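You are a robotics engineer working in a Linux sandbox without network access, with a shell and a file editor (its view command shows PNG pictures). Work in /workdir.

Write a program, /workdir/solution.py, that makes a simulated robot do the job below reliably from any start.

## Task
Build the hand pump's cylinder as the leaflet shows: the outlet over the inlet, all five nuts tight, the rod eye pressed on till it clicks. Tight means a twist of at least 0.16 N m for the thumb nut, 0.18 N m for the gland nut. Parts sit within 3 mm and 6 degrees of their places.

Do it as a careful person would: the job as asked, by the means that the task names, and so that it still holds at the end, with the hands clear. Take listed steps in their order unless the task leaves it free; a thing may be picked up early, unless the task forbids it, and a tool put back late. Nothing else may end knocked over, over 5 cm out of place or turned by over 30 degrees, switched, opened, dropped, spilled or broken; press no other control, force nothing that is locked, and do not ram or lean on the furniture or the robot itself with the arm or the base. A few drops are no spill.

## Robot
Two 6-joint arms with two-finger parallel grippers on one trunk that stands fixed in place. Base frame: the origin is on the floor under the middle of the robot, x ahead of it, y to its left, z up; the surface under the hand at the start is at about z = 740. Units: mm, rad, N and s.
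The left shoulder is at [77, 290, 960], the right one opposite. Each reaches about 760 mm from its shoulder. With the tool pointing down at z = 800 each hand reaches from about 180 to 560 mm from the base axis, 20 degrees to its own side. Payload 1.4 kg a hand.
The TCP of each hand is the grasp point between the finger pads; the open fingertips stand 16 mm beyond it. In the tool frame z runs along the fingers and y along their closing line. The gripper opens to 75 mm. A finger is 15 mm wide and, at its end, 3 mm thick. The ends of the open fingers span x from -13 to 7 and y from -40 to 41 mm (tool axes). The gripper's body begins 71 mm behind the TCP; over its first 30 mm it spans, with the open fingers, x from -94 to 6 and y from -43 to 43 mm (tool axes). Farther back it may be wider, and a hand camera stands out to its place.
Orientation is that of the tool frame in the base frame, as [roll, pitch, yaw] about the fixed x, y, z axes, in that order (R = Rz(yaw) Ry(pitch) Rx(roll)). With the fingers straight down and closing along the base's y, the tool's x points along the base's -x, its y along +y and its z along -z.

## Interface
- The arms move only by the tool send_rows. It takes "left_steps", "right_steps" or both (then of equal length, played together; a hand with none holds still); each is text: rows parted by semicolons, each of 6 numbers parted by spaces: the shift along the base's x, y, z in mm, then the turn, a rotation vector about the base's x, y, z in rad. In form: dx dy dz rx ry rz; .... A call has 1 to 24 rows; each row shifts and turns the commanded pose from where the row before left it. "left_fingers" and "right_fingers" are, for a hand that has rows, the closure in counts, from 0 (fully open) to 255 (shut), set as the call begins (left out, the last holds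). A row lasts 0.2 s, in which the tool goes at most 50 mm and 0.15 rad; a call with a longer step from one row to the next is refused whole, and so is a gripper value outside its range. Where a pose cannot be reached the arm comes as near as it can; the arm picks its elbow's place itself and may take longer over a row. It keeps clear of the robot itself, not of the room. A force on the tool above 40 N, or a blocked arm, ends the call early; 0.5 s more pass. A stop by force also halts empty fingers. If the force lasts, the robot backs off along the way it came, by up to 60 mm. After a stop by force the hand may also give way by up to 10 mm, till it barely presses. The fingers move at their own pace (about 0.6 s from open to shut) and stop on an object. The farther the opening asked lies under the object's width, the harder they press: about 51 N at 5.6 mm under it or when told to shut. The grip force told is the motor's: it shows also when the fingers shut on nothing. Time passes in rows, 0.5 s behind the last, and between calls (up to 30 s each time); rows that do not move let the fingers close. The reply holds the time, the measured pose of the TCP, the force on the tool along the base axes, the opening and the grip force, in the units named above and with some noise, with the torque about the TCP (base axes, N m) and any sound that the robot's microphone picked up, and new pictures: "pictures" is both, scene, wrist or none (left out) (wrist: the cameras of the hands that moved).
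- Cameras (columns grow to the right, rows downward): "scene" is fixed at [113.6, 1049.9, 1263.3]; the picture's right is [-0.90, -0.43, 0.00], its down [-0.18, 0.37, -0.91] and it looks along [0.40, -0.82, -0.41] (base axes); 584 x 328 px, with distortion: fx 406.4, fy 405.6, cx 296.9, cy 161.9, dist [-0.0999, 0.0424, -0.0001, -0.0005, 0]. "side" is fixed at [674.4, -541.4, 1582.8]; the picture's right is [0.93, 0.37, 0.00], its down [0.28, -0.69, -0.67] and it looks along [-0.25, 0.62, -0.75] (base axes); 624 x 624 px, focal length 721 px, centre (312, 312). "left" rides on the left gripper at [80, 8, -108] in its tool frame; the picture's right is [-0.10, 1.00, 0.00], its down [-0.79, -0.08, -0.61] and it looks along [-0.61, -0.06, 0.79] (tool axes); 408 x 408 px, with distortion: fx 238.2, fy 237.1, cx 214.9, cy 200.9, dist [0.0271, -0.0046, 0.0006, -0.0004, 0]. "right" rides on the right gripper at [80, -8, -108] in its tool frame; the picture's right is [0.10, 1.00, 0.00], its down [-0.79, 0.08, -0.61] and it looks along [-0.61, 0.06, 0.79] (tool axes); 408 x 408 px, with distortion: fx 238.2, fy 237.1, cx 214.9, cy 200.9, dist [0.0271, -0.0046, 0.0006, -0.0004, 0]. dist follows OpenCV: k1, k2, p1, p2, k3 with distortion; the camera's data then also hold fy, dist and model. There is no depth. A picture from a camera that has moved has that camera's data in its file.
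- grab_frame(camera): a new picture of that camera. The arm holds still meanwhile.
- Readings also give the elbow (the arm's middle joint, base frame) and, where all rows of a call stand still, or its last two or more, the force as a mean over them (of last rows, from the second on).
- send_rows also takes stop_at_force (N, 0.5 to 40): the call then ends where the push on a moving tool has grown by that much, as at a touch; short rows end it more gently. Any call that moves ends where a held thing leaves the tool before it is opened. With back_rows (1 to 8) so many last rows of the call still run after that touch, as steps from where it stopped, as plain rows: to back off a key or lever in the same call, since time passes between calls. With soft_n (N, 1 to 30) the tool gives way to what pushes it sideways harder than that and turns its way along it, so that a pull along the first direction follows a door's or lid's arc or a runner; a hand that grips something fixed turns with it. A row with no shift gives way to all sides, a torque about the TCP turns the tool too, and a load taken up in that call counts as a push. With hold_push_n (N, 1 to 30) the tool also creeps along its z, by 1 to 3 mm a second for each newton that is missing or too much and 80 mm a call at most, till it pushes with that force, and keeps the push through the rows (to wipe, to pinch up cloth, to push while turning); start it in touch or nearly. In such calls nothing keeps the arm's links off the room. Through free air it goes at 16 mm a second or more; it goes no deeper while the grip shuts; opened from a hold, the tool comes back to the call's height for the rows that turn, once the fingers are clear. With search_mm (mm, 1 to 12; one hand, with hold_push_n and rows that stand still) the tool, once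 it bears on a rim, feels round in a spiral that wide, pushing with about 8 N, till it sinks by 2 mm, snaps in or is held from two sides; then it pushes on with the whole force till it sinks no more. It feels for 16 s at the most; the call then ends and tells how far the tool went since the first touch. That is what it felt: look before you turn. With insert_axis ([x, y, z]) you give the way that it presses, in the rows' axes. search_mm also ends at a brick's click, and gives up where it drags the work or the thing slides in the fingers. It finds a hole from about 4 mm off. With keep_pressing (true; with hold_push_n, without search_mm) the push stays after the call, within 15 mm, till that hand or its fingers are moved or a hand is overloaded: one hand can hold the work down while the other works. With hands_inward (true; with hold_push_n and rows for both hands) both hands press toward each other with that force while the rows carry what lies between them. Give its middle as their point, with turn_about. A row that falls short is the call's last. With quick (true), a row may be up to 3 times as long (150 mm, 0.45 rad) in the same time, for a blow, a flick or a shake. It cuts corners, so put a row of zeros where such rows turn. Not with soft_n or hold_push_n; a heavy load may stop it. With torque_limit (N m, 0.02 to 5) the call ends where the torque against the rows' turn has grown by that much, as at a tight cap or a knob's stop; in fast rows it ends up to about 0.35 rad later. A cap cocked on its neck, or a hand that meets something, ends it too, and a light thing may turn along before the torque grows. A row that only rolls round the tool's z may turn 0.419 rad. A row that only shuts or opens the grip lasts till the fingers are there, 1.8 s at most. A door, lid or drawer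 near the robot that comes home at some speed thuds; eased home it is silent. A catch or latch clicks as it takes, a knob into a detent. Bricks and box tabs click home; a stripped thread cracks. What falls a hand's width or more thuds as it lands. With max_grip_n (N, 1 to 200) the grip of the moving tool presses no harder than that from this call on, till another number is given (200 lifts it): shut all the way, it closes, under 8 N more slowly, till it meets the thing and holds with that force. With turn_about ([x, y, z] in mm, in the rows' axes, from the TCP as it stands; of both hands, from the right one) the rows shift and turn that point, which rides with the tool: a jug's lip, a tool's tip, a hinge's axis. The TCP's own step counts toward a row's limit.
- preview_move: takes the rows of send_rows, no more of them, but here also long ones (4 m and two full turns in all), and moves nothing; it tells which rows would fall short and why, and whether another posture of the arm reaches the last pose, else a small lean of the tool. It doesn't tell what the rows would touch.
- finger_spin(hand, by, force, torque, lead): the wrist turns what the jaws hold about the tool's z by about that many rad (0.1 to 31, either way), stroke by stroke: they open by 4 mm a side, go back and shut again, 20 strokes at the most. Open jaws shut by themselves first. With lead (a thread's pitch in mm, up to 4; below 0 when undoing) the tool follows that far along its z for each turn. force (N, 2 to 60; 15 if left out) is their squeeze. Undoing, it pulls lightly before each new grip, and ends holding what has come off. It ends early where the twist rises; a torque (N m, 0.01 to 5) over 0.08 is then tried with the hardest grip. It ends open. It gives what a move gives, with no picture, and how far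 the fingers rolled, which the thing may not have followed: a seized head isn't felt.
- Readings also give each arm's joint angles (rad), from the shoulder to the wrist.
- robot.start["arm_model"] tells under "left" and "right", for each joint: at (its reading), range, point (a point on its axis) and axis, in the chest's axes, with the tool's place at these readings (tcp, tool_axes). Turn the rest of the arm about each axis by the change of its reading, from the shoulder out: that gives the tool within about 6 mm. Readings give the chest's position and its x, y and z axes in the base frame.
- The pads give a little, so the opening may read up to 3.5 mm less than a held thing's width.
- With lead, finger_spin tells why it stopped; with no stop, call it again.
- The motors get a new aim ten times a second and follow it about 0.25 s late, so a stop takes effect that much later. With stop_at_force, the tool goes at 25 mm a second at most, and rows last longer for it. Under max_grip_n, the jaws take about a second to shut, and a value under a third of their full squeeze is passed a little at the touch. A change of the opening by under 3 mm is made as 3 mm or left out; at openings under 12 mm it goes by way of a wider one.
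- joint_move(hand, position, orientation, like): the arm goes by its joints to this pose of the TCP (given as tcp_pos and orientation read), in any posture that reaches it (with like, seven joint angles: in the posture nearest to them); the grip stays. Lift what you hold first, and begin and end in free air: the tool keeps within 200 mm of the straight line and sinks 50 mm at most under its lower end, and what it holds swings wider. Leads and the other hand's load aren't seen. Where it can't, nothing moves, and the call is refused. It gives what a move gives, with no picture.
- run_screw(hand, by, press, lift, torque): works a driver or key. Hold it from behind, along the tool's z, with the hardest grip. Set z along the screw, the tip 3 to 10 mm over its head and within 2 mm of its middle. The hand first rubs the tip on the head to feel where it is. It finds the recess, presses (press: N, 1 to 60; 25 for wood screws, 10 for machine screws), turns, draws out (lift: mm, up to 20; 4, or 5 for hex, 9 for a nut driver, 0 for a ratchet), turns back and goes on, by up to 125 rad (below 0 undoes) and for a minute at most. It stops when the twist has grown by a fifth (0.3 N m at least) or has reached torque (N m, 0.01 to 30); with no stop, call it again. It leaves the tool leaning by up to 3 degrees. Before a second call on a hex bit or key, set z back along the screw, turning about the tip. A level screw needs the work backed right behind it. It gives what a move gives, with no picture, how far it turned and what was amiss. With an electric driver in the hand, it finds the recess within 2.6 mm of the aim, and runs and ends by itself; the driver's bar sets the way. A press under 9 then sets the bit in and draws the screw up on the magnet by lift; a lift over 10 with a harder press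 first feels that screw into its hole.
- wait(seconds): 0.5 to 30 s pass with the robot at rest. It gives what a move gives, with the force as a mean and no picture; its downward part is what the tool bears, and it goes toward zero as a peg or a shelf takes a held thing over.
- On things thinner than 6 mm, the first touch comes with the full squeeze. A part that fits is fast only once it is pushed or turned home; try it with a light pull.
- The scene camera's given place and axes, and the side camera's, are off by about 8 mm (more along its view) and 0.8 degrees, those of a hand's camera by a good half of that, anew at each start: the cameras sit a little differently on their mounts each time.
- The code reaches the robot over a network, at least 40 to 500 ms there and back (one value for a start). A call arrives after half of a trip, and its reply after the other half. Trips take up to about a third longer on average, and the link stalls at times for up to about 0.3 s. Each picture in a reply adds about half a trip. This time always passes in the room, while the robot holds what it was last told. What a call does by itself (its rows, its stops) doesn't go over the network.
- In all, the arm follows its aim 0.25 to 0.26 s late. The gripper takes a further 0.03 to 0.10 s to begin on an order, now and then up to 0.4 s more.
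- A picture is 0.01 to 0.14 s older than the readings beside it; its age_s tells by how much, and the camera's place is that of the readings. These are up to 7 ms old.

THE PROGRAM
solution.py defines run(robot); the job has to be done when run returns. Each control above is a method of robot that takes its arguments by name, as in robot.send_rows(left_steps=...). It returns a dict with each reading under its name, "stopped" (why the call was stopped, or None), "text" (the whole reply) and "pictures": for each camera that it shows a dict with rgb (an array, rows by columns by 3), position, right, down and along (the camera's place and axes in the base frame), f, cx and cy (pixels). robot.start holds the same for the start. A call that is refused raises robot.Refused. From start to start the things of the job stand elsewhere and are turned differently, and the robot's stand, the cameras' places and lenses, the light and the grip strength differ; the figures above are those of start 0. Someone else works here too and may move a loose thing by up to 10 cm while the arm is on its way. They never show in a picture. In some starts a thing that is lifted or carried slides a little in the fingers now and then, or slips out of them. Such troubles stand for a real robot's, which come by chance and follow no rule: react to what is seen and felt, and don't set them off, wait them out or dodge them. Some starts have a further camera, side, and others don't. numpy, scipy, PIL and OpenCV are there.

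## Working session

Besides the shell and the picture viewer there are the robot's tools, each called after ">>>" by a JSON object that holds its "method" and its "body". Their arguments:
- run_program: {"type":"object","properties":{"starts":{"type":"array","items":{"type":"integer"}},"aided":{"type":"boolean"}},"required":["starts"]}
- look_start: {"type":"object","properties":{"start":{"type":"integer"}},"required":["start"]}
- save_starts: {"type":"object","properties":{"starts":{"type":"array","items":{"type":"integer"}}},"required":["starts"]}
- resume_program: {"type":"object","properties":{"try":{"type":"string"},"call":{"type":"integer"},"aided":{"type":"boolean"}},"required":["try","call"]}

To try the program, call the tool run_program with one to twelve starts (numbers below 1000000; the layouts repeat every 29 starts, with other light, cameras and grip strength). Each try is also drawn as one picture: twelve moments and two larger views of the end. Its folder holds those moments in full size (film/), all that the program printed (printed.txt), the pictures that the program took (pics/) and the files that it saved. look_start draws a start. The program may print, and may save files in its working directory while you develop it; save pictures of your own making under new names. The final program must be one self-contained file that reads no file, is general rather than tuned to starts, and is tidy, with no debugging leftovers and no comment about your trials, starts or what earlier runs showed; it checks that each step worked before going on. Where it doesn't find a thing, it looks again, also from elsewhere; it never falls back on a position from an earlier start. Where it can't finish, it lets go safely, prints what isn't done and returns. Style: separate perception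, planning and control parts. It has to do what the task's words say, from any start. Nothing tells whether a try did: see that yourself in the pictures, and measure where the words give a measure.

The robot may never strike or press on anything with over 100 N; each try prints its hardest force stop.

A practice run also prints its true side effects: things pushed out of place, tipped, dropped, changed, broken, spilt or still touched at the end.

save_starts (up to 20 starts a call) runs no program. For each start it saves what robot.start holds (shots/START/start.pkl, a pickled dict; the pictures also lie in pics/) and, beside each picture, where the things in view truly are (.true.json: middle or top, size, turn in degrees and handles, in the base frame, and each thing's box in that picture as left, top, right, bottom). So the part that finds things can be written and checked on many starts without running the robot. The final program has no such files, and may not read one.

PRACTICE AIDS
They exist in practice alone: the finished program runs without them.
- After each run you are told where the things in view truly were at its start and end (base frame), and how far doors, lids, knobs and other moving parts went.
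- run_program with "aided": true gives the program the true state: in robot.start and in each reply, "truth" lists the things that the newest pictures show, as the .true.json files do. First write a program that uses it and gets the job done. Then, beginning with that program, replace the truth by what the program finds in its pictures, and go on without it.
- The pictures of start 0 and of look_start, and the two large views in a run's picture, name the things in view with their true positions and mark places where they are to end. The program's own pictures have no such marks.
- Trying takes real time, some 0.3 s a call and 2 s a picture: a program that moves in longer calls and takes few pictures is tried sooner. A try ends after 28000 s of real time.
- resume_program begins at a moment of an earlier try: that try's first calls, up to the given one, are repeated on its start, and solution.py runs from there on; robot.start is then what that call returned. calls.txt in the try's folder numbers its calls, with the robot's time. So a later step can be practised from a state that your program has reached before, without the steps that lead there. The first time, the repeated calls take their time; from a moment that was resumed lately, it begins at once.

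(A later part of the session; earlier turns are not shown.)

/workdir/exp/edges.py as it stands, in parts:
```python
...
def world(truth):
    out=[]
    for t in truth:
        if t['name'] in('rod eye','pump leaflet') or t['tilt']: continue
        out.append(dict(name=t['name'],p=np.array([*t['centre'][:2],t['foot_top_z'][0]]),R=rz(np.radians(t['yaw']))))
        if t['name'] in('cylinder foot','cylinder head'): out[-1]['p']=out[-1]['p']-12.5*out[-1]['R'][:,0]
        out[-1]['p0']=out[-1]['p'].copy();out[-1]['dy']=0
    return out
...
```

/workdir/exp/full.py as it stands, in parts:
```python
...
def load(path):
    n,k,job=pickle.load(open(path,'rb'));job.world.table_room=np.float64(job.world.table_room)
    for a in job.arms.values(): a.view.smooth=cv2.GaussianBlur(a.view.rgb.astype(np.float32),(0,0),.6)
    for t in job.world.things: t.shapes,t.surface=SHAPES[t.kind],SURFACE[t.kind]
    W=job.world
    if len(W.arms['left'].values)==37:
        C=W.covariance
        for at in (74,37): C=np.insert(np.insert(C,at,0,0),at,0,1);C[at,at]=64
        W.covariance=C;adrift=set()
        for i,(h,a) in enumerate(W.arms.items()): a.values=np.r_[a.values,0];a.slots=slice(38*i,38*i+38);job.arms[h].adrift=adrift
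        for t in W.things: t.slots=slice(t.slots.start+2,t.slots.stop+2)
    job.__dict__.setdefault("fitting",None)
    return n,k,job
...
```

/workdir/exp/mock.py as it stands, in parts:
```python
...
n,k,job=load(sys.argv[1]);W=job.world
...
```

```bash
cd /workdir; cat src/d_detect.py
```

```text
# ======================================================================================
# Perception: the search for the parts
# ======================================================================================

Guess = namedtuple("Guess", "score kind pose")


def tint(rgb):
    """Red over green and green over blue, as logarithms."""
    return -np.diff(np.log(rgb + 6.0), axis=-1)


def square(half, step):
    ticks = np.arange(-half, half + 0.1, step)
    return np.array([(x, y, 0) for x in ticks for y in ticks])


def largest_patch(mask):
    labels, count = ndimage.label(mask)
    return labels == 1 + np.bincount(labels.ravel())[1:].argmax() if count else mask


def middle_value(layers):
    """The median of a list of maps, leaving out NaN; 0 where nothing else is left."""
    rows = []
    for row in zip(*layers):
        ordered = np.sort(np.float32(row), 0)
        count = np.isfinite(ordered).sum(0, keepdims=True)
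        rows.append(sum(np.take_along_axis(ordered, np.maximum(k, 0), 0)[0] for k in ((count - 1) // 2, count // 2)))
    return np.nan_to_num(np.array(rows) / 2)


class Sight:
    """A view made ready for a search: its camera, its true colours, and the pixels still unexplained."""

    def __init__(self, world, view, white, things):
        self.view, self.camera, self.colours = view, world.camera_of(view), view.smooth / np.float32(white)
        self.past_hand = view.past_hand(world.arms[view.hand].mount())
        free = self.past_hand.astype(np.uint8)
        solids = [(apply(world.pose_of(thing), shape.surface(8.0)), shape.opaque and thing.kind != "board")
                  for thing in things for shape in thing.shapes]
        for points, filled in solids + [(solid.surface(30.0), True) for solid in world.fixtures]:
            ahead = (points - origin(self.camera)) @ self.camera[:3, 2] > 30
            if filled and ahead.sum() > 2:
                cv2.fillConvexPoly(free, cv2.convexHull(view.pixels(self.camera, points[ahead]).astype(np.int32)), 0)
        for thing in (thing for thing in things if thing.kind in ("board", "barrel")):
            at = view.pixels(self.camera, bare_outline(view, self.camera, thing.shapes, world.pose_of(thing), 1).points)
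            free[tuple(at[view.inside(at)].round().astype(int).T[::-1])] = 0
        self.free = ndimage.binary_erosion(free, iterations=3)
        pixels = np.moveaxis(np.indices(free.shape)[::-1, 2::4, 2::4], 0, -1)
        room = world.room_at(view.on_plane(self.camera, pixels, TABLE)).reshape(pixels.shape[:2])
        self.on_table = self.free & (cv2.resize(room, free.shape[::-1]) > 16)
        self.clutter = cv2.GaussianBlur(view.edge_maps().max(0) * self.free / np.float32(255), (0, 0), 5)

    def distance_to(self, point):
        """How far the camera is from a point; infinite if the picture does not show it."""
        pixel, offset = self.view.pixels(self.camera, point), point - origin(self.camera)
        shown = self.view.inside(pixel, 10) and self.past_hand[int(pixel[1]), int(pixel[0])]
        return norm(offset) if shown and offset @ self.camera[:3, 2] > 30 else np.inf

    def from_above(self, image, mask, height=0.0):
        """An image's values on the grid; NaN outside the mask and where the sight is too flat."""
        pixels = self.view.pixels(self.camera, GRID + height * EZ)
        shown = (sample(mask.astype(np.float32), pixels) > 0.99) & self.view.inside(pixels)
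        values = sample(image, pixels)
        values[~shown | (norm(GRID - origin(self.camera)) > 2.4 * (self.camera[2, 3] - TABLE))] = np.nan
        return np.float16(values)

    def contrasts(self):
        """How much the picture changes round each pixel that shows the table."""
        fine, coarse = (cv2.GaussianBlur(self.colours, (0, 0), sigma) for sigma in (1.0, 3.0))
        return cv2.GaussianBlur(np.minimum(View.contrast(fine, coarse), 0.2) * self.on_table, (0, 0), 3)

    def evidence(self, shapes, poses):
        """For like-turned poses near each other, the sum and the count of their outline's edge evidence."""
        middle = poses[len(poses) // 2]
        outline = bare_outline(self.view, self.camera, shapes, middle, 3.5)
        outline = Outline(*(rows[::1 + len(rows) // 90] for rows in outline))
        pixels = self.view.pixels(self.camera, outline.points + (origin(poses) - origin(middle))[:, None])
        at = tuple(np.moveaxis(np.clip(np.round(pixels).astype(int), 0, self.view.size - 1), -1, 0)[::-1])
        evidence = self.view.edge_evidence(pixels, self.view.projected(self.camera, outline)[1])
        return ((evidence - 0.4 * self.clutter[at]) * self.free[at]).sum(1), self.free[at].sum(1)

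    def colour_of(self, kind, T):
        """The tint of what lies at a pose, and its brightness against what is round it."""
        centre = SURFACE[kind].mean(0)
        inside, outside = (sample(self.colours, self.view.pixels(self.camera, points)[None])[0] for points in (
            apply(T, centre + (0.9 if kind == "barrel seal" else 0.75) * (SURFACE[kind] - centre)),
            apply(T, centre) + about(EZ, np.arange(20)) @ EX * (np.ptp(SURFACE[kind], axis=0).max() / 2 + 14)))
        return np.r_[np.median(tint(inside), 0), np.log((np.median(inside.max(1)) + 6) / (np.median(outside.max(1)) + 6))]

    def wood_rim(self):
        """The pixels at which the largest wood-coloured patch on the table borders on something else."""
        free = self.past_hand.copy()
        places = self.view.on_plane(self.camera, np.argwhere(free)[:, ::-1], TABLE)
        free[free] = (abs(places[:, :2] - [500, 0]) < [370, 620]).all(1)
        colours = cv2.GaussianBlur(self.colours, (0, 0), 1.0)
        wood = free & (norm((tint(colours) - [0.34, 0.42]) / [0.14, 0.22]) < 1) & (colours[..., 0] > 45)
        patch = largest_patch(ndimage.binary_opening(wood, iterations=3))
        if not patch.any() or np.percentile(colours[patch, 0], 70) < 1.2 * np.percentile(colours[free, 2], 70):
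            return np.zeros((0, 2))
        rim = cv2.findContours(patch.astype(np.uint8), cv2.RETR_EXTERNAL, cv2.CHAIN_APPROX_NONE)[0][0][:, 0]
        hull, inner = cv2.convexHull(rim), ndimage.binary_erosion(free, iterations=3)
        return np.array([p for p in rim[::4].astype(float) if inner[int(p[1]), int(p[0])]
                         and cv2.pointPolygonTest(hull, tuple(p), True) < 2.5]).reshape(-1, 2)


def nearest_sights(sights, point, count):
    nearest = sorted(sights, key=lambda sight: sight.distance_to(point))[:count]
    return [sight for sight in nearest if sight.distance_to(point) < 750]


def ranked(guesses):
    return sorted(guesses, key=lambda guess: -guess.score)


def scan(sights, kind, poses, shapes=None):
    """The best of like-turned poses, by the edges under its outline in all sights."""
    total, count = np.sum([sight.evidence(shapes or SHAPES[kind], poses) for sight in sights], 0)
    score = total / (count + 25)
    return Guess(score.max(), kind, poses[score.argmax()])


def discoloured(sights, guess):
    """How far the colour at a guess lies from its kind's."""
    if guess.kind not in COLOURS:
        return 0.0
    colour = np.median([sight.colour_of(guess.kind, guess.pose) for sight in sights], 0)
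    return norm((colour - np.clip(colour, *COLOURS[guess.kind])) * [1.5, 1, 0.5])


def attitudes(kind, tilts, step):
    """The ways a part may be turned with its axis at these angles to the vertical, in steps of degrees."""
    spins = (0, 45, 90, 135) if kind == "eye" else (0,)
    return [Rotation.from_euler("ZYZ", (azimuth, tilt, spin), degrees=True).as_matrix()
            for tilt in tilts if tilt <= 90 or kind not in TWO_WAY
            for azimuth in range(0, 1 if tilt in (0, 180) else 180 if kind == "barrel" else 360, step)
            for spin in spins]


class Finder:
    """Finds things in views, and enters them in the world."""

    def __init__(self, world):
        self.world, self.white = world, dict.fromkeys(SIDE, 1.0)

    def sights(self, views, sought=None):
        things = [thing for thing in self.world.things if sought is None or sought not in (thing, thing.carrier)]
        return [Sight(self.world, view, self.white[view.hand], things) for view in views]

    def review(self, views, things):
        """Learns from earlier views of these things; gives their fits."""
        present, fits = dict(self.world.readings), []
        for view in views:
            self.world.note(view.hand, view.reading)
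            fits += [self.world.measure(view, thing) for thing in things]
        for hand, reading in present.items():
            self.world.note(hand, reading)
        return [fit for fit in fits if fit]

    def bears_out(self, views, thing, quality, count):
        """Whether so many of the views show a thing that well; if not, it is struck out."""
        shown = sum(is_good(fit, thing.kind) and fit.quality > quality for fit in self.review(views, [thing])) >= count
        if not shown:
            self.world.remove(thing)
        return shown

    def balance(self, views):
        """Takes each camera's colour cast from the grey table."""
        for hand in SIDE:
            sights = [Sight(self.world, view, 1.0, []) for view in views if view.hand == hand]
            colours = np.vstack([sight.from_above(sight.colours, sight.past_hand)[110:290:4, 100:500:4].reshape(-1, 3)
                                 for sight in sights])
            colours = colours[colours.min(1) > 25]
            for _ in range(3):
                off = norm(tint(colours) - np.median(tint(colours), 0))
                colours = colours[off <= np.percentile(off, 70)]
            self.white[hand] = colours.mean(0) / colours.mean()

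    def find_board(self, views):
        """Finds the board by its colour; this also brings the arms' errors down to a few mm."""
        world, seen = self.world, []
        for sight in self.sights(views):
            rim = sight.wood_rim()
            if len(rim) > 30:
                points = sight.view.on_plane(sight.camera, rim, TABLE + BOARD_TOP)[:, :2].astype(np.float32)
                seen.append((abs(cv2.contourArea(points) / (230 * 190) - 1), sight.view, rim, cv2.minAreaRect(points)))
        seen = sorted((one for one in seen if one[0] < 0.5 and max(one[3][1]) < 280), key=lambda one: one[0])
        if {view.hand for _, view, _, _ in seen} != set(SIDE):
            return
        centre, sides, angle = seen[0][3]
        start = pose([*centre, TABLE], about(EZ, np.radians(angle + 90 * (sides[0] < sides[1]))))
        board, present = world.add("board", start, [40, 40, 0.3], 0.001, 0.2), dict(world.readings)
        for _, view, rim, _ in seen:
            world.note(view.hand, view.reading)
            T, camera = world.pose_of(board), world.camera_of(view)
            G, blur = world.gradient_in_view(view, board, origin(T)), np.diag([3.0, 3, 5, 0.02, 0.02, 0.015]) ** 2
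            root = np.linalg.cholesky(G @ world.covariance @ G.T + blur)

            def misfit(x):
                points = view.on_plane(inverse(nudged(T, root @ x)) @ camera, rim, BOARD_TOP)
                return np.r_[(abs(points[:, :2]) - [115, 95]).max(1) / 4, x / 2]

            fit = least_squares(misfit, np.zeros(6), loss="soft_l1")
            if np.median(abs(fit.fun)) < 0.7 and norm(fit.x) < 5:
                J = fit.jac[:-6] @ np.linalg.inv(root)
                information = np.linalg.solve(np.eye(6) + J.T @ J @ blur, J.T @ J)
                world.correct(G, information, information @ root @ fit.x)
        world.readings = present
        self.review(views, [board])

    def map_table(self, views):
        """Finds how far the grey top extends, and the bright leaflet that stands on it."""
        layers = [sight.from_above(sight.colours, sight.past_hand) for sight in self.sights(views)]
        picture = cv2.GaussianBlur(middle_value(layers), (0, 0), 1.5)
        level, grey = picture.mean(-1), norm(tint(picture)) < 0.2
        level /= np.median(level[grey & (level > 25)])
        top = grey & (level > 0.25)
        top[cell_of(apply(self.world.the("board").local, square(120, 1.0) * [1, 0.85, 1]))] = True
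        top = ndimage.binary_fill_holes(largest_patch(ndimage.binary_opening(top, iterations=3)))
        self.world.table_room = CELL * ndimage.distance_transform_edt(top)
        pale = (level > 0.8) & (norm(tint(picture) - 0.07) < 0.2)
        self.find_leaflet(level, pale & (self.world.table_room > 12) & (self.world.off_board(GRID) > 20))

    def find_leaflet(self, level, mask):
        """Takes the longest straight step up in the table's brightness for the leaflet's front edge."""
        step = np.stack([ndimage.gaussian_filter(np.log(level + 0.1), 2.0, order) for order in ((1, 0), (0, 1))], -1)
        rim = mask & (norm(step) > 0.025)
        points, normals, best = GRID[rim], np.c_[unit(step[rim]), np.zeros(rim.sum())], (0, None)
        for R in about(EZ, np.radians(np.arange(-80, 81.0))):
            local = points[normals @ R[:, 0] > 0.95] @ R
            lined = abs(local[:, None, 0] - np.arange(300, 950, 2.0)) < 3
            if lined.sum(0).max() > best[0]:
                best = lined.sum(0).max(), R, local[lined[:, lined.sum(0).argmax()]]
        self.dbg = best[0]
        if best[0] > 170:
            _, R, edge = best
            edge = edge[(abs(edge[:, None, 1] - edge[:, 1]) < 40).sum(1) > 35]
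            front, first, last = edge[:, 0].mean(), edge[:, 1].min(), edge[:, 1].max()
            self.world.fixtures = [Solid([R @ [front + x, y, TABLE + z] for x, z in LEAFLET_SECTION
                                          for y in (first - 12, max(last, first + LEAFLET_WIDTH) + 12)])]
            self.world.table_room[self.world.fixtures[0].distance(GRID.reshape(-1, 3) + EZ).reshape(rim.shape) < 0] = 0

    def enter(self, views, guess):
        """Adds a thing to the world; one that is near a resting pose is taken to be in it."""
        world, kind, T = self.world, guess.kind, guess.pose
        axis, middle = T[:3, 2], apply(T, MIDDLE[kind])
        rest = min(np.radians(RESTS.get(kind, (0,))), key=lambda tilt: abs(tilt - tilt_of(T)))
        flat = abs(rest - tilt_of(T)) < (0.1 if abs(world.off_board(middle)) < 16 else 0.2) and kind != "eye"
        if flat:
            R = turn_between(axis, unit(axis * [1, 1, 0]) * np.sin(rest) + EZ * np.cos(rest)) @ axes(T)
            T = world.resting(kind, R, middle)
            if middle[2] > apply(T, MIDDLE[kind])[2] + 4:
                T = pose(middle - R @ MIDDLE[kind], R)
        thing = world.add(kind, T, [2, 2, 0.3 if flat and kind not in SEALS else 0.8], 0.002 if flat else 0.06, 0.05)
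        thing.score = guess.score
        self.review(views, [thing])
        if kind in SEALS and world.off_board(middle) < 0:
            world.pegs.append(apply(thing.local, 1.5 * thing.surface))
        return thing

    def comb(self, sights, kind, shapes, tilt, near, radius):
        """The best pose of a part's shapes in each square of the table, the likeliest first."""
        world, guesses = self.world, []
        for place in GRID[12::24, 12::24].reshape(-1, 3):
            places = place + square(24, 3 if tilt else 2)
            places = places[(world.room_at(places) > 15) & (least_reach(places) < 830)]
            seeing = nearest_sights(sights, place, 4)
            if len(places) and seeing and (near is None or norm((place - near)[:2]) < radius):
                best = ranked(scan(seeing, kind, world.resting(kind, R, places), shapes)
                              for R in attitudes(kind, (tilt,), 5))[0]
                guesses.append(best._replace(score=best.score - discoloured(seeing, best)))
        return ranked(guesses)

    def guess_fallen(self, views, kind, near, radius):
        """The likely poses of a long part that has fallen over, apart from each other and from all other things."""
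        world, sights, guesses = self.world, self.sights(views), []
        for sight in sights:
            sight.free = sight.on_table
        taken = np.vstack([apply(world.pose_of(thing), thing.surface) for thing in world.things if thing.kind in LARGE]
                          + [np.zeros(3)])
        for guess in self.comb(sights, kind, SHAPES[kind], RESTS[kind][1], near, radius):
            axis = apply(guess.pose, np.linspace(0.3, 1.7, 8)[:, None] * MIDDLE[kind])
            gap = np.min([KDTree(taken).query(axis)[0]] + [solid.distance(axis) for solid in world.fixtures])
            if gap > (18 if kind == "barrel" else 2):
                guesses.append(guess)
                taken = np.vstack([taken, axis])
        return guesses

    def guess_large(self, views, kind, near=None):
        """The likeliest pose of a large part that stands: by what is round its axis, then by its corners and pipe."""
        shapes, sights = SHAPES[kind], self.sights(views, *self.world.every(kind))
        axial = [shape for shape in shapes
                 if isinstance(shape, Tube) and shape.high > 9 and not origin(shape.frame).any()]
        guesses = self.comb(sights, kind, axial, 0, near, 220)
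        if len(axial) == len(shapes) or not guesses:
            return (guesses + [Guess(0.0, kind, pose())])[0]
        best = ranked(scan(nearest_sights(sights, origin(T), 4) or sights, kind,
                           pose(origin(T) + square(6, 2), about(EZ, yaw)))
                      for _, _, T in guesses[:10] for yaw in np.radians(np.arange(0, 90, 4)))[0]
        pipes = [shape for shape in shapes if isinstance(shape, Tube) and shape.frame[2, 2] < 0.5]
        quarters = best.pose @ pose(R=about(EZ, np.arange(4) * np.pi / 2))
        return best._replace(pose=ranked(scan(sights, kind, T[None], pipes) for T in quarters)[0].pose)

    def spots(self, views):
        """The places on the table where something small and unexplained lies, the clearest first."""
        world = self.world
        layers = [sight.from_above(sight.contrasts(), ~ndimage.binary_opening(~sight.free, iterations=5), 12)
                  for sight in self.sights(views)]
        contrast = cv2.GaussianBlur(middle_value(layers), (0, 0), 1.5)
        usable = (world.table_room > 14) & (least_reach(GRID) < 780)
        contrast -= np.median(contrast[usable & (contrast > 0)])
        peaks = (contrast == ndimage.maximum_filter(contrast, 17)) & (contrast > 0.006) & usable
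        return GRID[peaks][np.argsort(-contrast[peaks])][:32] + 12 * EZ

    def explained(self, place):
        return any(norm((apply(self.world.pose_of(thing), thing.surface) - place)[:, :2]).min() < 8
                   or norm((self.world.middle_of(thing) - place)[:2]) < np.ptp(thing.surface[:, 1]) / 2
                   for thing in self.world.things if thing.kind != "board" and thing.carrier is None)

    def settled(self, sights, guess):
        """A guess fitted to all sights at once, and scored by how much of its outline then lies on edges."""
        T, shapes = guess.pose, SHAPES[guess.kind]
        for shift, tilt in ((2.0, 0.15), (1.0, 0.08), (0.7, 0.04), (0.5, 0.02)):
            pivot, spread = apply(T, MIDDLE[guess.kind]), np.diag([shift] * 3 + [tilt] * 3) ** 2
            outlines = [(sight, self.world.outline(sight.view, shapes, T, spacing=2.0)) for sight in sights]
            fits = [refined(sight.view, sight.camera, outline, pivot, spread, np.zeros(6))
                    for sight, outline in outlines if len(outline.points) > 8]
            information, pull = np.linalg.inv(spread), np.zeros(6)
            for fit in fits:
                damping = np.linalg.inv(np.eye(6) + fit.information @ np.diag([0.25] * 3 + [0] * 3))
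                information, pull = information + damping @ fit.information, pull + damping @ fit.pull
            T = nudged(pose(pivot), np.linalg.solve(information, pull)) @ pose(-pivot) @ T
        score = sum(fit.quality * fit.count for fit in fits) / (sum(fit.count for fit in fits) + 15 * len(sights))
        if guess.kind == "ball":
            glints = [sight.view.glint(sight.view.pixels(sight.camera, pivot + square(5, 0.5))) for sight in sights]
            score += 2 * np.minimum(glints, 0.07).mean() - 0.05
        return Guess(score - discoloured(sights, guess._replace(pose=T)), guess.kind, T)

    def guess_small(self, views, place):
        """The likeliest small part and its pose at a place."""
        world, guesses = self.world, [Guess(0.0, None, None)]
        views = sorted(views, key=lambda view: norm(origin(world.camera_of(view)) - place)
                       + 1000 * ~view.inside(view.pixels(world.camera_of(view), place)))
        sights = nearest_sights(self.sights(views[:7]), place, 3)
        for kind in set(PARTS) - set(LARGE) if sights else ():
            poses = world.resting(kind, np.eye(3), place + square(30 if kind == "barrel seal" else 15, 1.5))
            first = ranked(scan(sights, kind, shifted(poses, lift * EZ)) for lift in (0, 4, 8))[0]
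            if discoloured(sights, first) > 0.35:
                continue
            middle, tries = apply(first.pose, MIDDLE[kind]), [(first, 0.0)]
            if kind in RESTS:
                leaning = [(22, 45, 68), (112, 135, 158)] * int(abs(world.off_board(middle)) < 20)
                places = middle + square(9 if kind == "eye" else 6, 1.5)
                tries = [(guess, 0.02 * (len(tilts) > 1) + 0.02 * (tilts != ((90,) if kind == "eye" else (0,))))
                         for tilts in [(tilt,) for tilt in RESTS[kind]] + leaning
                         for guess in ranked(scan(sights, kind, world.resting(kind, R, places))
                                             for R in attitudes(kind, tilts, 20))[:4 if kind == "eye" else 1]]
            for guess, doubt in tries:
                guess = self.settled(sights, guess)
                guesses.append(guess._replace(score=guess.score - doubt))
        self.dbg = ranked(guesses)
        return ranked(guesses)[0]
```

```bash
cd /workdir/exp; export OMP_NUM_THREADS=1; python - <<'E'
s=open('full.py').read()
s=s.replace("for t in job.world.things: t.shapes,t.surface=SHAPES[t.kind],SURFACE[t.kind]","for t in job.world.things: t.shapes,t.surface=SHAPES[t.kind],SURFACE[t.kind];t.__dict__.setdefault('guided',False)")
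open('full.py','w').write(s)
E
time python mock.py ../runs/035_start1/ck_53.pkl 2>&1 | tail -20; cat sv2.py
```

```text
fit ball 32 72; fit barrel seal 43 95; fit barrel 70 148; fit piston 89 187; fit disc 105 217; fit head 124 257; fit thumb nut 140 285; run down thumb nut 157 321; fit thumb nut 186 382; run down thumb nut 203 416; fit thumb nut 231 475; run down thumb nut 248 510; fit thumb nut 277 570; run down thumb nut 294 606; tighten thumb nut 386 794; [400] the gland seal left the fingers over the pump.
[403] the gland seal is not yet home.
[409] the gland seal was not gripped.
[591] no gland seal was found.
[669] no gland seal was found.
"""offline survey on tour views"""
from show import *
cv2.setNumThreads(1)
RUNS=[os.path.basename(d) for d in sorted(glob.glob('/workdir/runs/035_start*'))+sorted(glob.glob('/workdir/runs/037_start*'))]
def truth_of(R):
    out=[]
    for r in R:
        for k,T,t in true_things(r[6]):
            if not any(o[0]==k and norm(origin(o[1])-origin(T))<5 for o in out): out.append((k,T,t))
    return out
def begin(run,table=True):
    R=[r for r in records(run)];first=next((int(l.split()[0]) for l in open(f'/workdir/runs/{run}/log.txt') if 'large' in l),23)
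    R=[r for r in R if r[0]<=first];views=[view_of(r) for r in R];W=World(MOUNTS)
    q0=np.array([.51,.215,1.63,1.3,1.56,.5])
    for h in SIDE: W.note(h,Reading(q0,np.zeros(6),75.))
    W.anchor()
    for v in views: W.observe(v)
    F=Finder(W);F.balance(views);F.find_board(views)
    if table: F.map_table(views)
    return W,F,views,truth_of(R)
def err(T,kind,p):
    c=[origin(P) for k,P,t in T if k==kind];return min((p-x for x in c),key=norm) if c else np.full(3,np.nan)
if __name__=='__main__':
    for run in sys.argv[2:] or RUNS[int(sys.argv[1])::2]:
        W,F,views,T=begin(run);o=f"{run} board {err(T,'board',origin(W.the('board').local))[:2].round()}"
        for kind in LARGE:
            for tilt in RESTS.get(kind,(0,)):
                g=F.guess_large(views,kind,(tilt,));c=[np.array(t['centre']) for k,P,t in T if k==kind];e=min([norm((apply(g.pose,MIDDLE[kind])-x)[:2]) for x in c]+[999]);o+=f' {kind}{tilt or ""} {g.score:.2f}'+(' ok' if e<25 else f' BAD{e:.0f}')
                if e<25: F.enter(views,g);break
        S=[s for s in F.spots(views) if not F.explained(s)];o+=f' spots {len(S)} miss:'
        for k,P,t in T:
            if k not in LARGE+['board']:
                d=norm((np.array(S)-t['centre'])[:,:2]);i=d.argmin()
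                if d[i]>(32 if k=='barrel seal' else 15): o+=f' {k}({d[i]:.0f})'
                elif i>13: o+=f' {k}#{i}'
        print(o,flush=True)
def cached(run):
    p=f'/tmp/sv_{run}.pkl'
    if not os.path.exists(p):
        W,F,views,T=begin(run);pickle.dump((W,F,len(views),T),open(p,'wb'));return W,F,views,T
    W,F,n,T=pickle.load(open(p,'rb'));return W,F,[view_of(r) for r in records(run)[:n]],T
real	1m53.237s
user	1m52.088s
sys	0m1.082s
```

```bash
cd /workdir; cat src/f_control.py; grep -n "DBG\|dbg\|log(" src/[a-e]*.py | grep -v "np.log"; head -30 src/a_geometry.py
```

```text
# ======================================================================================
# Control: moving a soft arm whose joints stick
# ======================================================================================

STIFFNESS = np.array([80.0, 80.0, 80.0, 40.0, 10.0, 10.0])  # N m per rad between command and reading
SHAKE = np.array([0.009, 0.012, 0.014, 0.017, 0.018, 0.017])  # just enough to free each unloaded joint


def load_friction(hand, q):
    """By how much more each joint trails its command because of the weight that it bears."""
    return abs(gravity_torque(hand, q)) * [0, 0.15, 0.16, 0.2, 0.1, 0] / STIFFNESS


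def read_pose(reply, hand):
    return pose(reply[hand + "_tcp_pos"], Rotation.from_euler("xyz", reply[hand + "_orientation"]).as_matrix())


def row_lengths(hand, q, speed, spin):
    """How many rows each step of a joint path takes at so many mm and rad a row."""
    T = forward(hand, q)
    turns = turn_vector(axes(T[1:]) @ np.swapaxes(axes(T[:-1]), -1, -2))
    return np.maximum(norm(np.diff(origin(T), axis=0)) / speed, norm(turns) / spin)


def paced(hand, corners, speed, spin=0.125):
    """One set of joint angles a row along a path, easing out at its end."""
    q = np.vstack([np.linspace(a, b, 6, endpoint=False) for a, b in zip(corners, corners[1:])] + [corners[-1]])
    done = np.r_[0, np.cumsum(np.maximum(row_lengths(hand, q, speed, spin), norm(np.diff(q, axis=0)) / 0.2) + 1e-9)]
    left, step = [0.0], min(1.0, 2.5 / speed)
    while left[-1] + step < done[-1]:
        left.append(left[-1] + step)
        step = min(1.0, 2.5 * step)
    return np.stack([np.interp(done[-1] - np.array(left[::-1]), done, joint) for joint in q.T], -1)


class Arm:
    """Drives one arm. Each command leads the wanted joint angles by the friction learnt so far."""

    def __init__(self, robot, world, hand, adrift):
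        self.robot, self.world, self.hand, self.model = robot, world, hand, world.arms[hand]
        self.adrift = adrift  # the hands whose commanded pose the robot has changed; both arms share it
        self.lead = np.array([[-6, -8, -8, -12, -13, -13], [6, 3, 5, 12, 13, 13]]) / 1000
        self.way, self.aim, self.view = np.ones(6), read_pose(robot.start, hand), None
        self.fits, self.heard = {}, ""
        self.take(robot.start)

    def take(self, reply):
        measured = read_pose(reply, self.hand)
        if "commanded pose is now the measured" in reply.get("text", ""):
            self.aim = measured
            self.adrift.update(SIDE)
        q = joints_for(self.hand, measured, 1.0)
        self.lag = self.command() - q
        self.reply, self.width = reply, reply[self.hand + "_grip_width"]
        reading = Reading(q, np.tanh(self.lag / 0.005), self.width)
        self.world.note(self.hand, reading)
        if self.hand in (reply.get("pictures") or {}):
            self.view = View(self.hand, reply["pictures"][self.hand], reading)
            self.fits = self.world.observe(self.view)
        self.heard += "".join(line for line in reply.get("text", "").splitlines() if "heard" in line)

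    def sees(self, thing):
        """Whether the last picture shows a thing; of the ball in its seat there is only the glint."""
        if thing.kind == "ball" and isinstance(thing.carrier, Thing):
            top = apply(thing.carrier.local, square(4, 0.5) + 40 * EZ)
            return self.world.shows(self.view, top.mean(0)) and self.view.glint(
                self.view.pixels(self.world.camera_of(self.view), top)) > 0.05
        return is_good(self.fits.get(thing), thing.kind)

    def tool(self):
        return self.world.pose_of(self.hand)

    def joints(self):
        reading = self.world.readings[self.hand]
        return reading.joints + self.model.values[self.model.BACKLASH] * reading.slack

    def command(self):
        return joints_for(self.hand, self.aim, 1.0)

    def send(self, commands, opening=None, look=False, **options):
        """Sends joint commands, one a row; gives why the robot stopped, if it did."""
        commands = np.clip(commands, JOINT_LOW, JOINT_HIGH)
        commands[:, 2] = np.maximum(commands[:, 2], 0.3)
        poses, stride = [self.aim], 3 if options.get("quick") else 1
        for T in forward(self.hand, commands):
            step = motion_between(poses[-1], T)
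            count = 1 + int(max(norm(step[:3]) / 49, norm(step[3:]) / 0.148) / stride)
            poses += list(nudged(poses[-1], np.arange(1, count + 1)[:, None] / count * step))
        if opening is not None:
            options[self.hand + "_fingers"] = int(np.clip(round(255 * (1 - opening / 75)), 0, 255))
        for first in range(1, len(poses), 24):
            rows, aim = [], self.aim
            for T in poses[first:first + 24]:
                step = motion_between(aim, T)  # the robot keeps 0.1 mm and 0.01 degree of each step
                step = np.r_[step[:3].round(1), np.radians(np.degrees(step[3:]).round(2))]
                rows.append(" ".join(f"{value:.7f}" for value in step))
                aim = nudged(aim, step)
            pictures = "wrist" if look and first + 24 >= len(poses) else "none"
            reply = self.robot.send_rows(**{self.hand + "_steps": ";".join(rows)}, pictures=pictures, **options)
            self.aim = aim
            self.take(reply)
            stopped = reply["stopped"]
            if "out of reach" in reply["text"] or "force" in (stopped or ""):
                self.hold_here()
                stopped = stopped or "out of reach"
            if stopped:
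                if look:
                    self.take(self.robot.send_rows(**{self.hand + "_steps": "0 0 0 0 0 0"}, pictures="wrist"))
                return stopped
        return None

    def hold_here(self):
        """Makes the measured pose the commanded one, after the robot has changed that by itself."""
        here = read_pose(self.reply, self.hand)
        with contextlib.suppress(self.robot.Refused):
            reply = self.robot.joint_move(hand=self.hand, position=list(origin(here)),
                                          orientation=list(self.reply[self.hand + "_orientation"]))
            self.aim = here
            self.take(reply)
            self.adrift.discard(self.hand)

    def led(self, path):
        """The commands for a joint path, and how far each joint has run since it last reversed."""
        way, furthest, run, commands = self.way, self.joints(), np.zeros(6), []
        for q in path:
            ahead = (q - furthest) * way
            reverses = ahead < -0.002
            run = np.where(reverses, -ahead, run + np.maximum(ahead, 0))
            way, furthest = np.where(reverses, -way, way), np.where(reverses | (ahead > 0), q, furthest)
            lead = np.where(way > 0, self.lead[1], self.lead[0]) + way * load_friction(self.hand, q)
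            commands.append(q + lead - self.model.values[self.model.BACKLASH] * way)
        self.way = way
        return np.array(commands), run

    def drive(self, path, free=True, look=False, force=0.0, **options):
        """Runs along a joint path, bearing down with a force. On a free way it learns the friction."""
        if self.hand in self.adrift:
            self.hold_here()
        commands, run = self.led(path)
        commands -= force * jacobian(self.hand, path[-1])[2] / 1000 / STIFFNESS
        stopped = self.send(np.vstack([commands] + [commands[-1:]] * int(look)), look=look, **options)
        side, joint = (self.way > 0).astype(int), np.arange(6)
        surprise = self.lag - self.lead[side, joint] - self.way * load_friction(self.hand, path[-1])
        if free and not stopped and abs(surprise).max() < 0.025:
            self.lead[side, joint] += 0.3 * np.clip(surprise, -0.008, 0.008) * (run > 0.012)
        elif free:  #DBG
            log("    surprise", (surprise * 1000).round(), self.reply[self.hand + "_force"])
        return stopped

    def reachable(self, poses):
        """The joint angles for a row of poses; at a joint's limit the tool leans instead."""
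        q = self.model.joints(np.asarray(poses))
        for k in np.flatnonzero(joint_room(q) < 0.005):
            q[k] = self.model.nearest_joints(poses[k], q[k - 1] if k else self.joints())
        return q

    def straight(self, T):
        motion = motion_between(self.tool(), T)
        steps = np.linspace(0, 1, 2 + int(norm(motion[:3]) / 8 + norm(motion[3:]) / 0.08))
        return self.reachable(nudged(self.tool(), steps[:, None] * motion))

    def line(self, T, speed=12.0, **options):
        return self.drive(paced(self.hand, self.straight(T), speed), **options)

    def rise(self, height, speed=12.0, **options):
        return self.line(shifted(self.tool(), height * EZ), speed, **options)

    def poise(self, T, onward, **options):
        """Comes to a pose with each joint already running the way that the move onward needs."""
        q, ahead = self.reachable([T, onward])
        ahead = ahead - q
        way = np.where(abs(ahead) > 0.006, np.sign(ahead), [1, 1, -1, 1, 1, 1])
        run_up = way * [0.013, 0.016, 0.016, 0.02, 0.024, 0.02]
        return self.drive(q - np.array([1, 1, 0.6, 0.25, 0])[:, None] * run_up, **options)

    def set_grip(self, opening, squeeze=None, look=False):
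        options = {} if squeeze is None else {"max_grip_n": squeeze}
        self.send(self.command()[None], opening, look, **options)

    def press(self, poses, force, shake=0.0, **options):
        """Commands poses, one a row, with a force added, and shakes the joints so that they yield."""
        q = self.reachable(poses)
        push = jacobian(self.hand, q[-1])[:3].T @ force / 1000 / STIFFNESS
        swing = (-1.0) ** np.arange(len(q))[:, None] * np.minimum(1, np.arange(len(q))[::-1] / 3)[:, None]
        self.way = np.where(push != 0, np.sign(push), self.way)
        swing = shake * swing * (SHAKE + load_friction(self.hand, q)) * [1, 1, -1, 1, 1, 1]
        return self.send(q + push + self.lead.mean(0) + swing, **options)

src/a_geometry.py:36:def log(*a):  #DBG
src/a_geometry.py:37:    print(*[np.round(x, 2) if isinstance(x, (float, np.ndarray, np.floating)) else x for x in a])  #DBG
src/a_geometry.py:38:#DBG
src/a_geometry.py:39:#DBG
src/c_estimate.py:484:            log("   moved", thing.kind, motion_between(T, better), near.quality, near.surprise, best)
src/c_estimate.py:499:            log("   chose", fit.quality, fit.surprise, origin(thing.local), np.degrees(tilt_of(thing.local)), thing.local[:2, 2])
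src/d_detect.py:237:        self.dbg = best[0]
src/d_detect.py:364:        self.dbg = ranked(guesses)
src/e_plan.py:355:        self.dbg = best[0], np.degrees(np.r_[SLANTS, WAIST_SLANTS + 0.004][way[0]]), found.cost[way]
src/e_plan.py:375:        self.dbg = best[0]
src/e_plan.py:453:                    self.dbg = cost[at], np.degrees(SLANTS[at[0]]), trailing
"""Builds the hand pump's cylinder from its loose parts.

Sections: geometry and kinematics; models of the parts and the hand; perception
(one filter for the arms' errors and the parts' poses, and the search for parts);
planning (clearance, paths, grasps); control (soft-joint motion); the task's steps.
Units are mm, rad, N and s, and poses are 4 x 4 matrices in the base frame.
"""
import contextlib
import itertools
from collections import namedtuple
from functools import lru_cache

import cv2
import numpy as np
from scipy import ndimage
from scipy.optimize import least_squares
from scipy.sparse.csgraph import shortest_path
from scipy.spatial import ConvexHull, KDTree
from scipy.spatial.transform import Rotation

# ======================================================================================
# Geometry and kinematics
# ======================================================================================

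EX, EY, EZ = np.eye(3)
TABLE, CELL = 740.0, 2.0
GRID = np.stack(np.meshgrid(np.arange(130, 900, CELL), np.arange(-600, 760, CELL), TABLE, indexing="ij"), -1)[:, :, 0]
SIDE, OTHER = {"left": 1, "right": -1}, {"left": "right", "right": "left"}
JOINT_LOW = np.array([-2.583, -1.536, 0.035, -1.536, 0.035, -2.059]) + 0.105
JOINT_HIGH = np.array([3.019, 2.059, 3.054, 1.536, 3.107, 2.059]) - 0.105
```

```bash
cd /workdir; grep -n "^ 3[89][0-9]\|^ 40[0-9]" /tmp/mocklog.txt | cut -c1-200; sed -n 150,271p src/b_models.py
```

```text
203: 381 [381] commanded pose is now the measured
204: 384     stroke 156.16 0.0 [0, 0, 0] [0, 0, 0] 22 the torque grew [0. 0. 0.] [ 0. -0.]
205: 386 move gland seal left [ 3.27 20.    0.48] from [ 419.07 -100.18  759.57] 0 to None
206: 387   hover gland seal None
207: 389     miss [-0.02  0.01  0.04] 0
208: 390   width 20
209: 391   held None [0. 0. 0. 0. 0. 0.] 20
210: 396     miss [-0.03 -0.01 -0.  ] -0.03
211: 397      line [ -0.02   0.01 202.96] [0.1 0.4] [0, 0, 0] 20 
212: 398      press [ -0.02  -0.04 195.46] [0.1 0.4] [0, 0, 0] 20 
213: 398        force 0.0
214: 400      press [ -0.02  -0.09 187.45] [0.1 0.4] [0, 0, 0] 5.6 
215: 400 !! the gland seal left the fingers over the pump.
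216: 403   released None [  0.    -0.   187.45]
217: 403 !! the gland seal is not yet home.
218: 404   hover gland seal None
219: 406     miss [-0.06  0.07 -0.  ] 0
220: 407   width 5.6
221: 409 !! the gland seal was not gripped.

# Each part's frame lies in the middle of its underside, with z up as it is built in.
# The pipes of the foot and of the head point along x.
ROD_PLACES = np.array([[34.0, 34, 0], [-34, 34, 0], [-34, -34, 0], [34, -34, 0]])
PLATE_TOP, BOSS_TOP, ROD_TOP, PISTON_TOP, HEAD_PLATE, BOARD_TOP = 22.9, 44.0, 168.0, 206.5, 18.8, 12.0
EYE_RING = pose(23.6 * EZ, about(EX, np.pi / 2))
SHAPES = {
    "foot": [block((-44.5, 44.5), (-44.5, 44.5), (0.5, PLATE_TOP)), Tube(22.5, PLATE_TOP, 42.5), pipe(13.0),
             Tube(20.9, 42.5, BOSS_TOP, 10.0, rims=(False, True))]
    + [Tube(2.8, PLATE_TOP, ROD_TOP, frame=pose(place)) for place in ROD_PLACES],
    "ball": [Ball(9.2)],
    "barrel seal": [Tube(28.4, 0, 4, 23.0)],
    "barrel": [Tube(26.7, 0, 115, 23.0, opaque=False)],
    "piston": [Tube(22.4, 0, 15), Tube(4.7, 15, 163)],
    "disc": [Tube(19.0, 0, 4, 5.5)],
    "head": [block((-45, 45), (-45, 45), (5, HEAD_PLATE)), Tube(9.8, HEAD_PLATE, 35, 5.6), Tube(22.3, 0, 5), pipe(11.8)]
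    + [ring(4.0, HEAD_PLATE, place) for place in ROD_PLACES],
    "thumb nut": [Tube(11.1, 4, 14, 2.9), Tube(6.5, 0, 4, 2.9, rims=(True, False))],
    "gland seal": [Tube(9.8, 0, 5, 5.6)],
    "gland nut": [Tube(14.4, 0, 17), ring(5.2, 17), ring(11.1, 0)],
    "buffer": [Tube(11.8, 0, 10, 5.2)],
    "eye": [Tube(9.0, 0, 14.3), Tube(8.1, -4.4, 4.4, 3.8, frame=EYE_RING), ring(5.0, 0)],
    "lump": [Tube(16.0, 0, 18)],  # stands in for a small part that is taken anyhow
    "board": [block((-115, 115), (-95, 95), (0, BOARD_TOP))],
}
PARTS = ["foot", "head", "piston", "barrel", "ball", "barrel seal", "disc", "gland seal", "gland nut", "buffer",
         "eye"] + 4 * ["thumb nut"]
LARGE, SEALS = PARTS[:4], ("barrel seal", "disc", "gland seal")
NUTS = ("thumb nut", "gland nut")
TWO_WAY = SEALS + ("barrel", "buffer")  # alike at both ends
SNUG = ("barrel", "gland seal")  # it takes a firm push to learn whether these are in line
DRIVES = {"barrel": ("barrel seal", PLATE_TOP), "gland nut": ("gland seal", 173.0)}  # what a part takes down, how far
KEYED, DROPPED = ("foot", "head"), ("ball", "barrel seal")  # not round; let go above their places
# The angles between a part's axis and the vertical at which it rests on a flat top.
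RESTS = {"barrel": (0, 90), "piston": (0, 97), "buffer": (0, 90), "thumb nut": (0, 90, 180),
         "gland nut": (0, 90, 180), "eye": (0, 90)}
# The least and the most of a part's two tints and of its brightness against its surroundings.
COLOURS = {"ball": ((0, 0, -0.7), (0.15, 0.3, 0.1)), "barrel seal": ((0.7, 0, -0.4), (1.3, 0.35, 0.7)),
           "disc": ((-0.8, -0.9, -0.3), (-0.3, -0.4, 0.7)), "gland seal": ((-1.1, 0.3, -0.7), (-0.25, 0.8, 0.3)),
           "buffer": ((-0.1, -0.1, -2.2), (0.15, 0.2, -0.8)), "thumb nut": ((0.15, 0.65, -1), (0.5, 1.7, 0.7)),
           "gland nut": ((0, -0.05, -0.8), (0.2, 0.5, 0.5)), "eye": ((0.2, 0.9, -0.2), (0.4, 2.2, 0.6)),
           "barrel": ((-0.1, -0.05, -0.3), (-0.02, 0.08, 0.05))}
# The heights of a part's underside over the foot's: where it is clear above the pump, where it meets an
# opening or a rod's end, where it is let go and where it then rests. Then the hardest push that it gets,
# and the price of holding it at a slant.
Seat = namedtuple("Seat", "above entry release rest push slant")
SEATS = {
    "ball": Seat(185, 0, 50, 23, 0, 0),
    "barrel seal": Seat(185, 0, 120, 37, 0, 8),
    "barrel": Seat(185, BOSS_TOP, 27, 27, 28, 4),
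    "piston": Seat(185, 142, 44.8, 44.8, 14, 2),
    "disc": Seat(222, PISTON_TOP, 185, 60, 6, 5),
    "head": Seat(222, PISTON_TOP - 5, 138.5, 138, 11, 4),
    "thumb nut": Seat(184, ROD_TOP, 164, 164, 3, 5),
    "gland seal": Seat(222, PISTON_TOP, 177, 177, 25, 6),
    "gland nut": Seat(222, 193, 169.5, 169.5, 16, 5),
    "buffer": Seat(222, PISTON_TOP, 183, 183, 25, 6),
    "eye": Seat(222, PISTON_TOP, 196, 196, 30, 8),
}
# How the barrel's seal may come to lie: level round the boss, askew round it, or hanging on its top.
SEAL_POSES = [pose(z * EZ) for z in range(24, 42, 3)] + [
    pose(R=about(EZ, np.radians(azimuth))) @ pose([x, 0, z], about(EY, tilt))
    for x, z, tilt, step in ((0, 31, 0.2, 45), (0, 36, 0.2, 45), (4.5, 39, 0.55, 20), (9, 39, 0.56, 20))
    for azimuth in range(0, 360, step)]
LEAFLET_WIDTH, LEAFLET_SECTION = 420.0, ((-6, 0), (92, 270), (200, 0))
SURFACE = {kind: np.vstack([shape.surface(7.0) for shape in shapes]) for kind, shapes in SHAPES.items()}
MIDDLE = {kind: EZ * points[:, 2].max() / 2 for kind, points in SURFACE.items()}


def end_for_end(kind, T):
    return T @ pose(2 * MIDDLE[kind], about(EX, np.pi))


# A finger's section at each level z of the tool frame: x of its back and front, and its thickness.
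FINGER = np.array([[16.0, -6, 5, 2.7], [2, -18.6, 5, 5.2], [-11, -30, 5, 7.6],
                   [-40, -58, 5.3, 19.5], [-55, -88, 6, 24]])
# The line of a finger that its own camera sees against the background; y counts from the pad.
FINGER_LINE = np.array([[-47.0, 2.0, -29.6], [-18.6, 0.15, 1.9], [-5.6, 0.1, 15.8], [4.3, 0.15, 16.1],
                        [4.95, 2.7, 16.5], [5.1, 7.6, -11.3], [5.3, 22.3, -47.2]])
FINGER_SOLIDS = [Solid([(x, y, z) for z, back, front, thick in FINGER[i:i + 2]
                        for x in (back, front) for y in (0, thick)]) for i in range(len(FINGER) - 1)]
PADS = 11 * EZ  # where the fingers bear on a part
PALM = block((-94, 7), (-70, 70), (-110, -55))
MOUNTS = {"left": pose([79.3, 7.8, -108.1], turn(np.array([-0.4965, -0.5472, 1.6017]))),
          "right": pose([79.3, -9.0, -108.0], turn(np.array([-0.5336, -0.4836, 1.4156])))}


@lru_cache(maxsize=None)
def hand_spheres(hand, width):
    """The hand as spheres in the tool frame: rows of x, y, z and radius."""
    rows = []
    for z in np.r_[16:-12:-4.0, -15:-56:-5.0]:
        back, front, thick = (np.interp(-z, -FINGER[:, 0], FINGER[:, k]) for k in (1, 2, 3))
        xs, ys = np.linspace(back, front, int((front - back) / 5) + 2), np.linspace(0, thick, int(thick / 4.5) + 2)
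        rows += [(x, side * (width / 2 + y), z, 0) for x in xs for y in ys for side in (1, -1)
                 if x in (back, front) or y in (0, thick)]
    half = max(46, width / 2 + 25)
    rows += [(x, y, z, 6) for x in np.linspace(-88, 0, 11) for y in np.linspace(6 - half, half - 6, 11)
             for z in (-62, -76, -90) if z == -62 or x in (-88, 0) or abs(y) > half - 7]
    rows += [(-45, 0, z, 34) for z in (-105, -130, -155, -180)]
    rows += [(x, 8 * SIDE[hand], -122, 9) for x in range(0, 70, 12)] + [(83, 8 * SIDE[hand], -116, 17)]
    return np.array(rows, float)


class FingerPair:
    """Both fingers at some opening, as the hand's own camera sees them."""

    def __init__(self, width):
        self.width = width

    def edges(self, eye, step):
        lines = [(FINGER_LINE + EY * self.width / 2) * [1, side, 1] for side in (1, -1)]
        return joined(along_segment(a, b, step / 3 if norm(b - a) < 13 else step)
                      for line in lines for a, b in zip(line, line[1:]))

    def hides(self, points, eye, grow):
        hidden = PALM.hides(points, eye, grow)
        for side, solid in itertools.product((1, -1), FINGER_SOLIDS):
            mirror, gap = np.array([1, side, 1]), EY * self.width / 2
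            hidden |= solid.hides(points * mirror - gap, eye * mirror - gap, grow)
        return hidden
```

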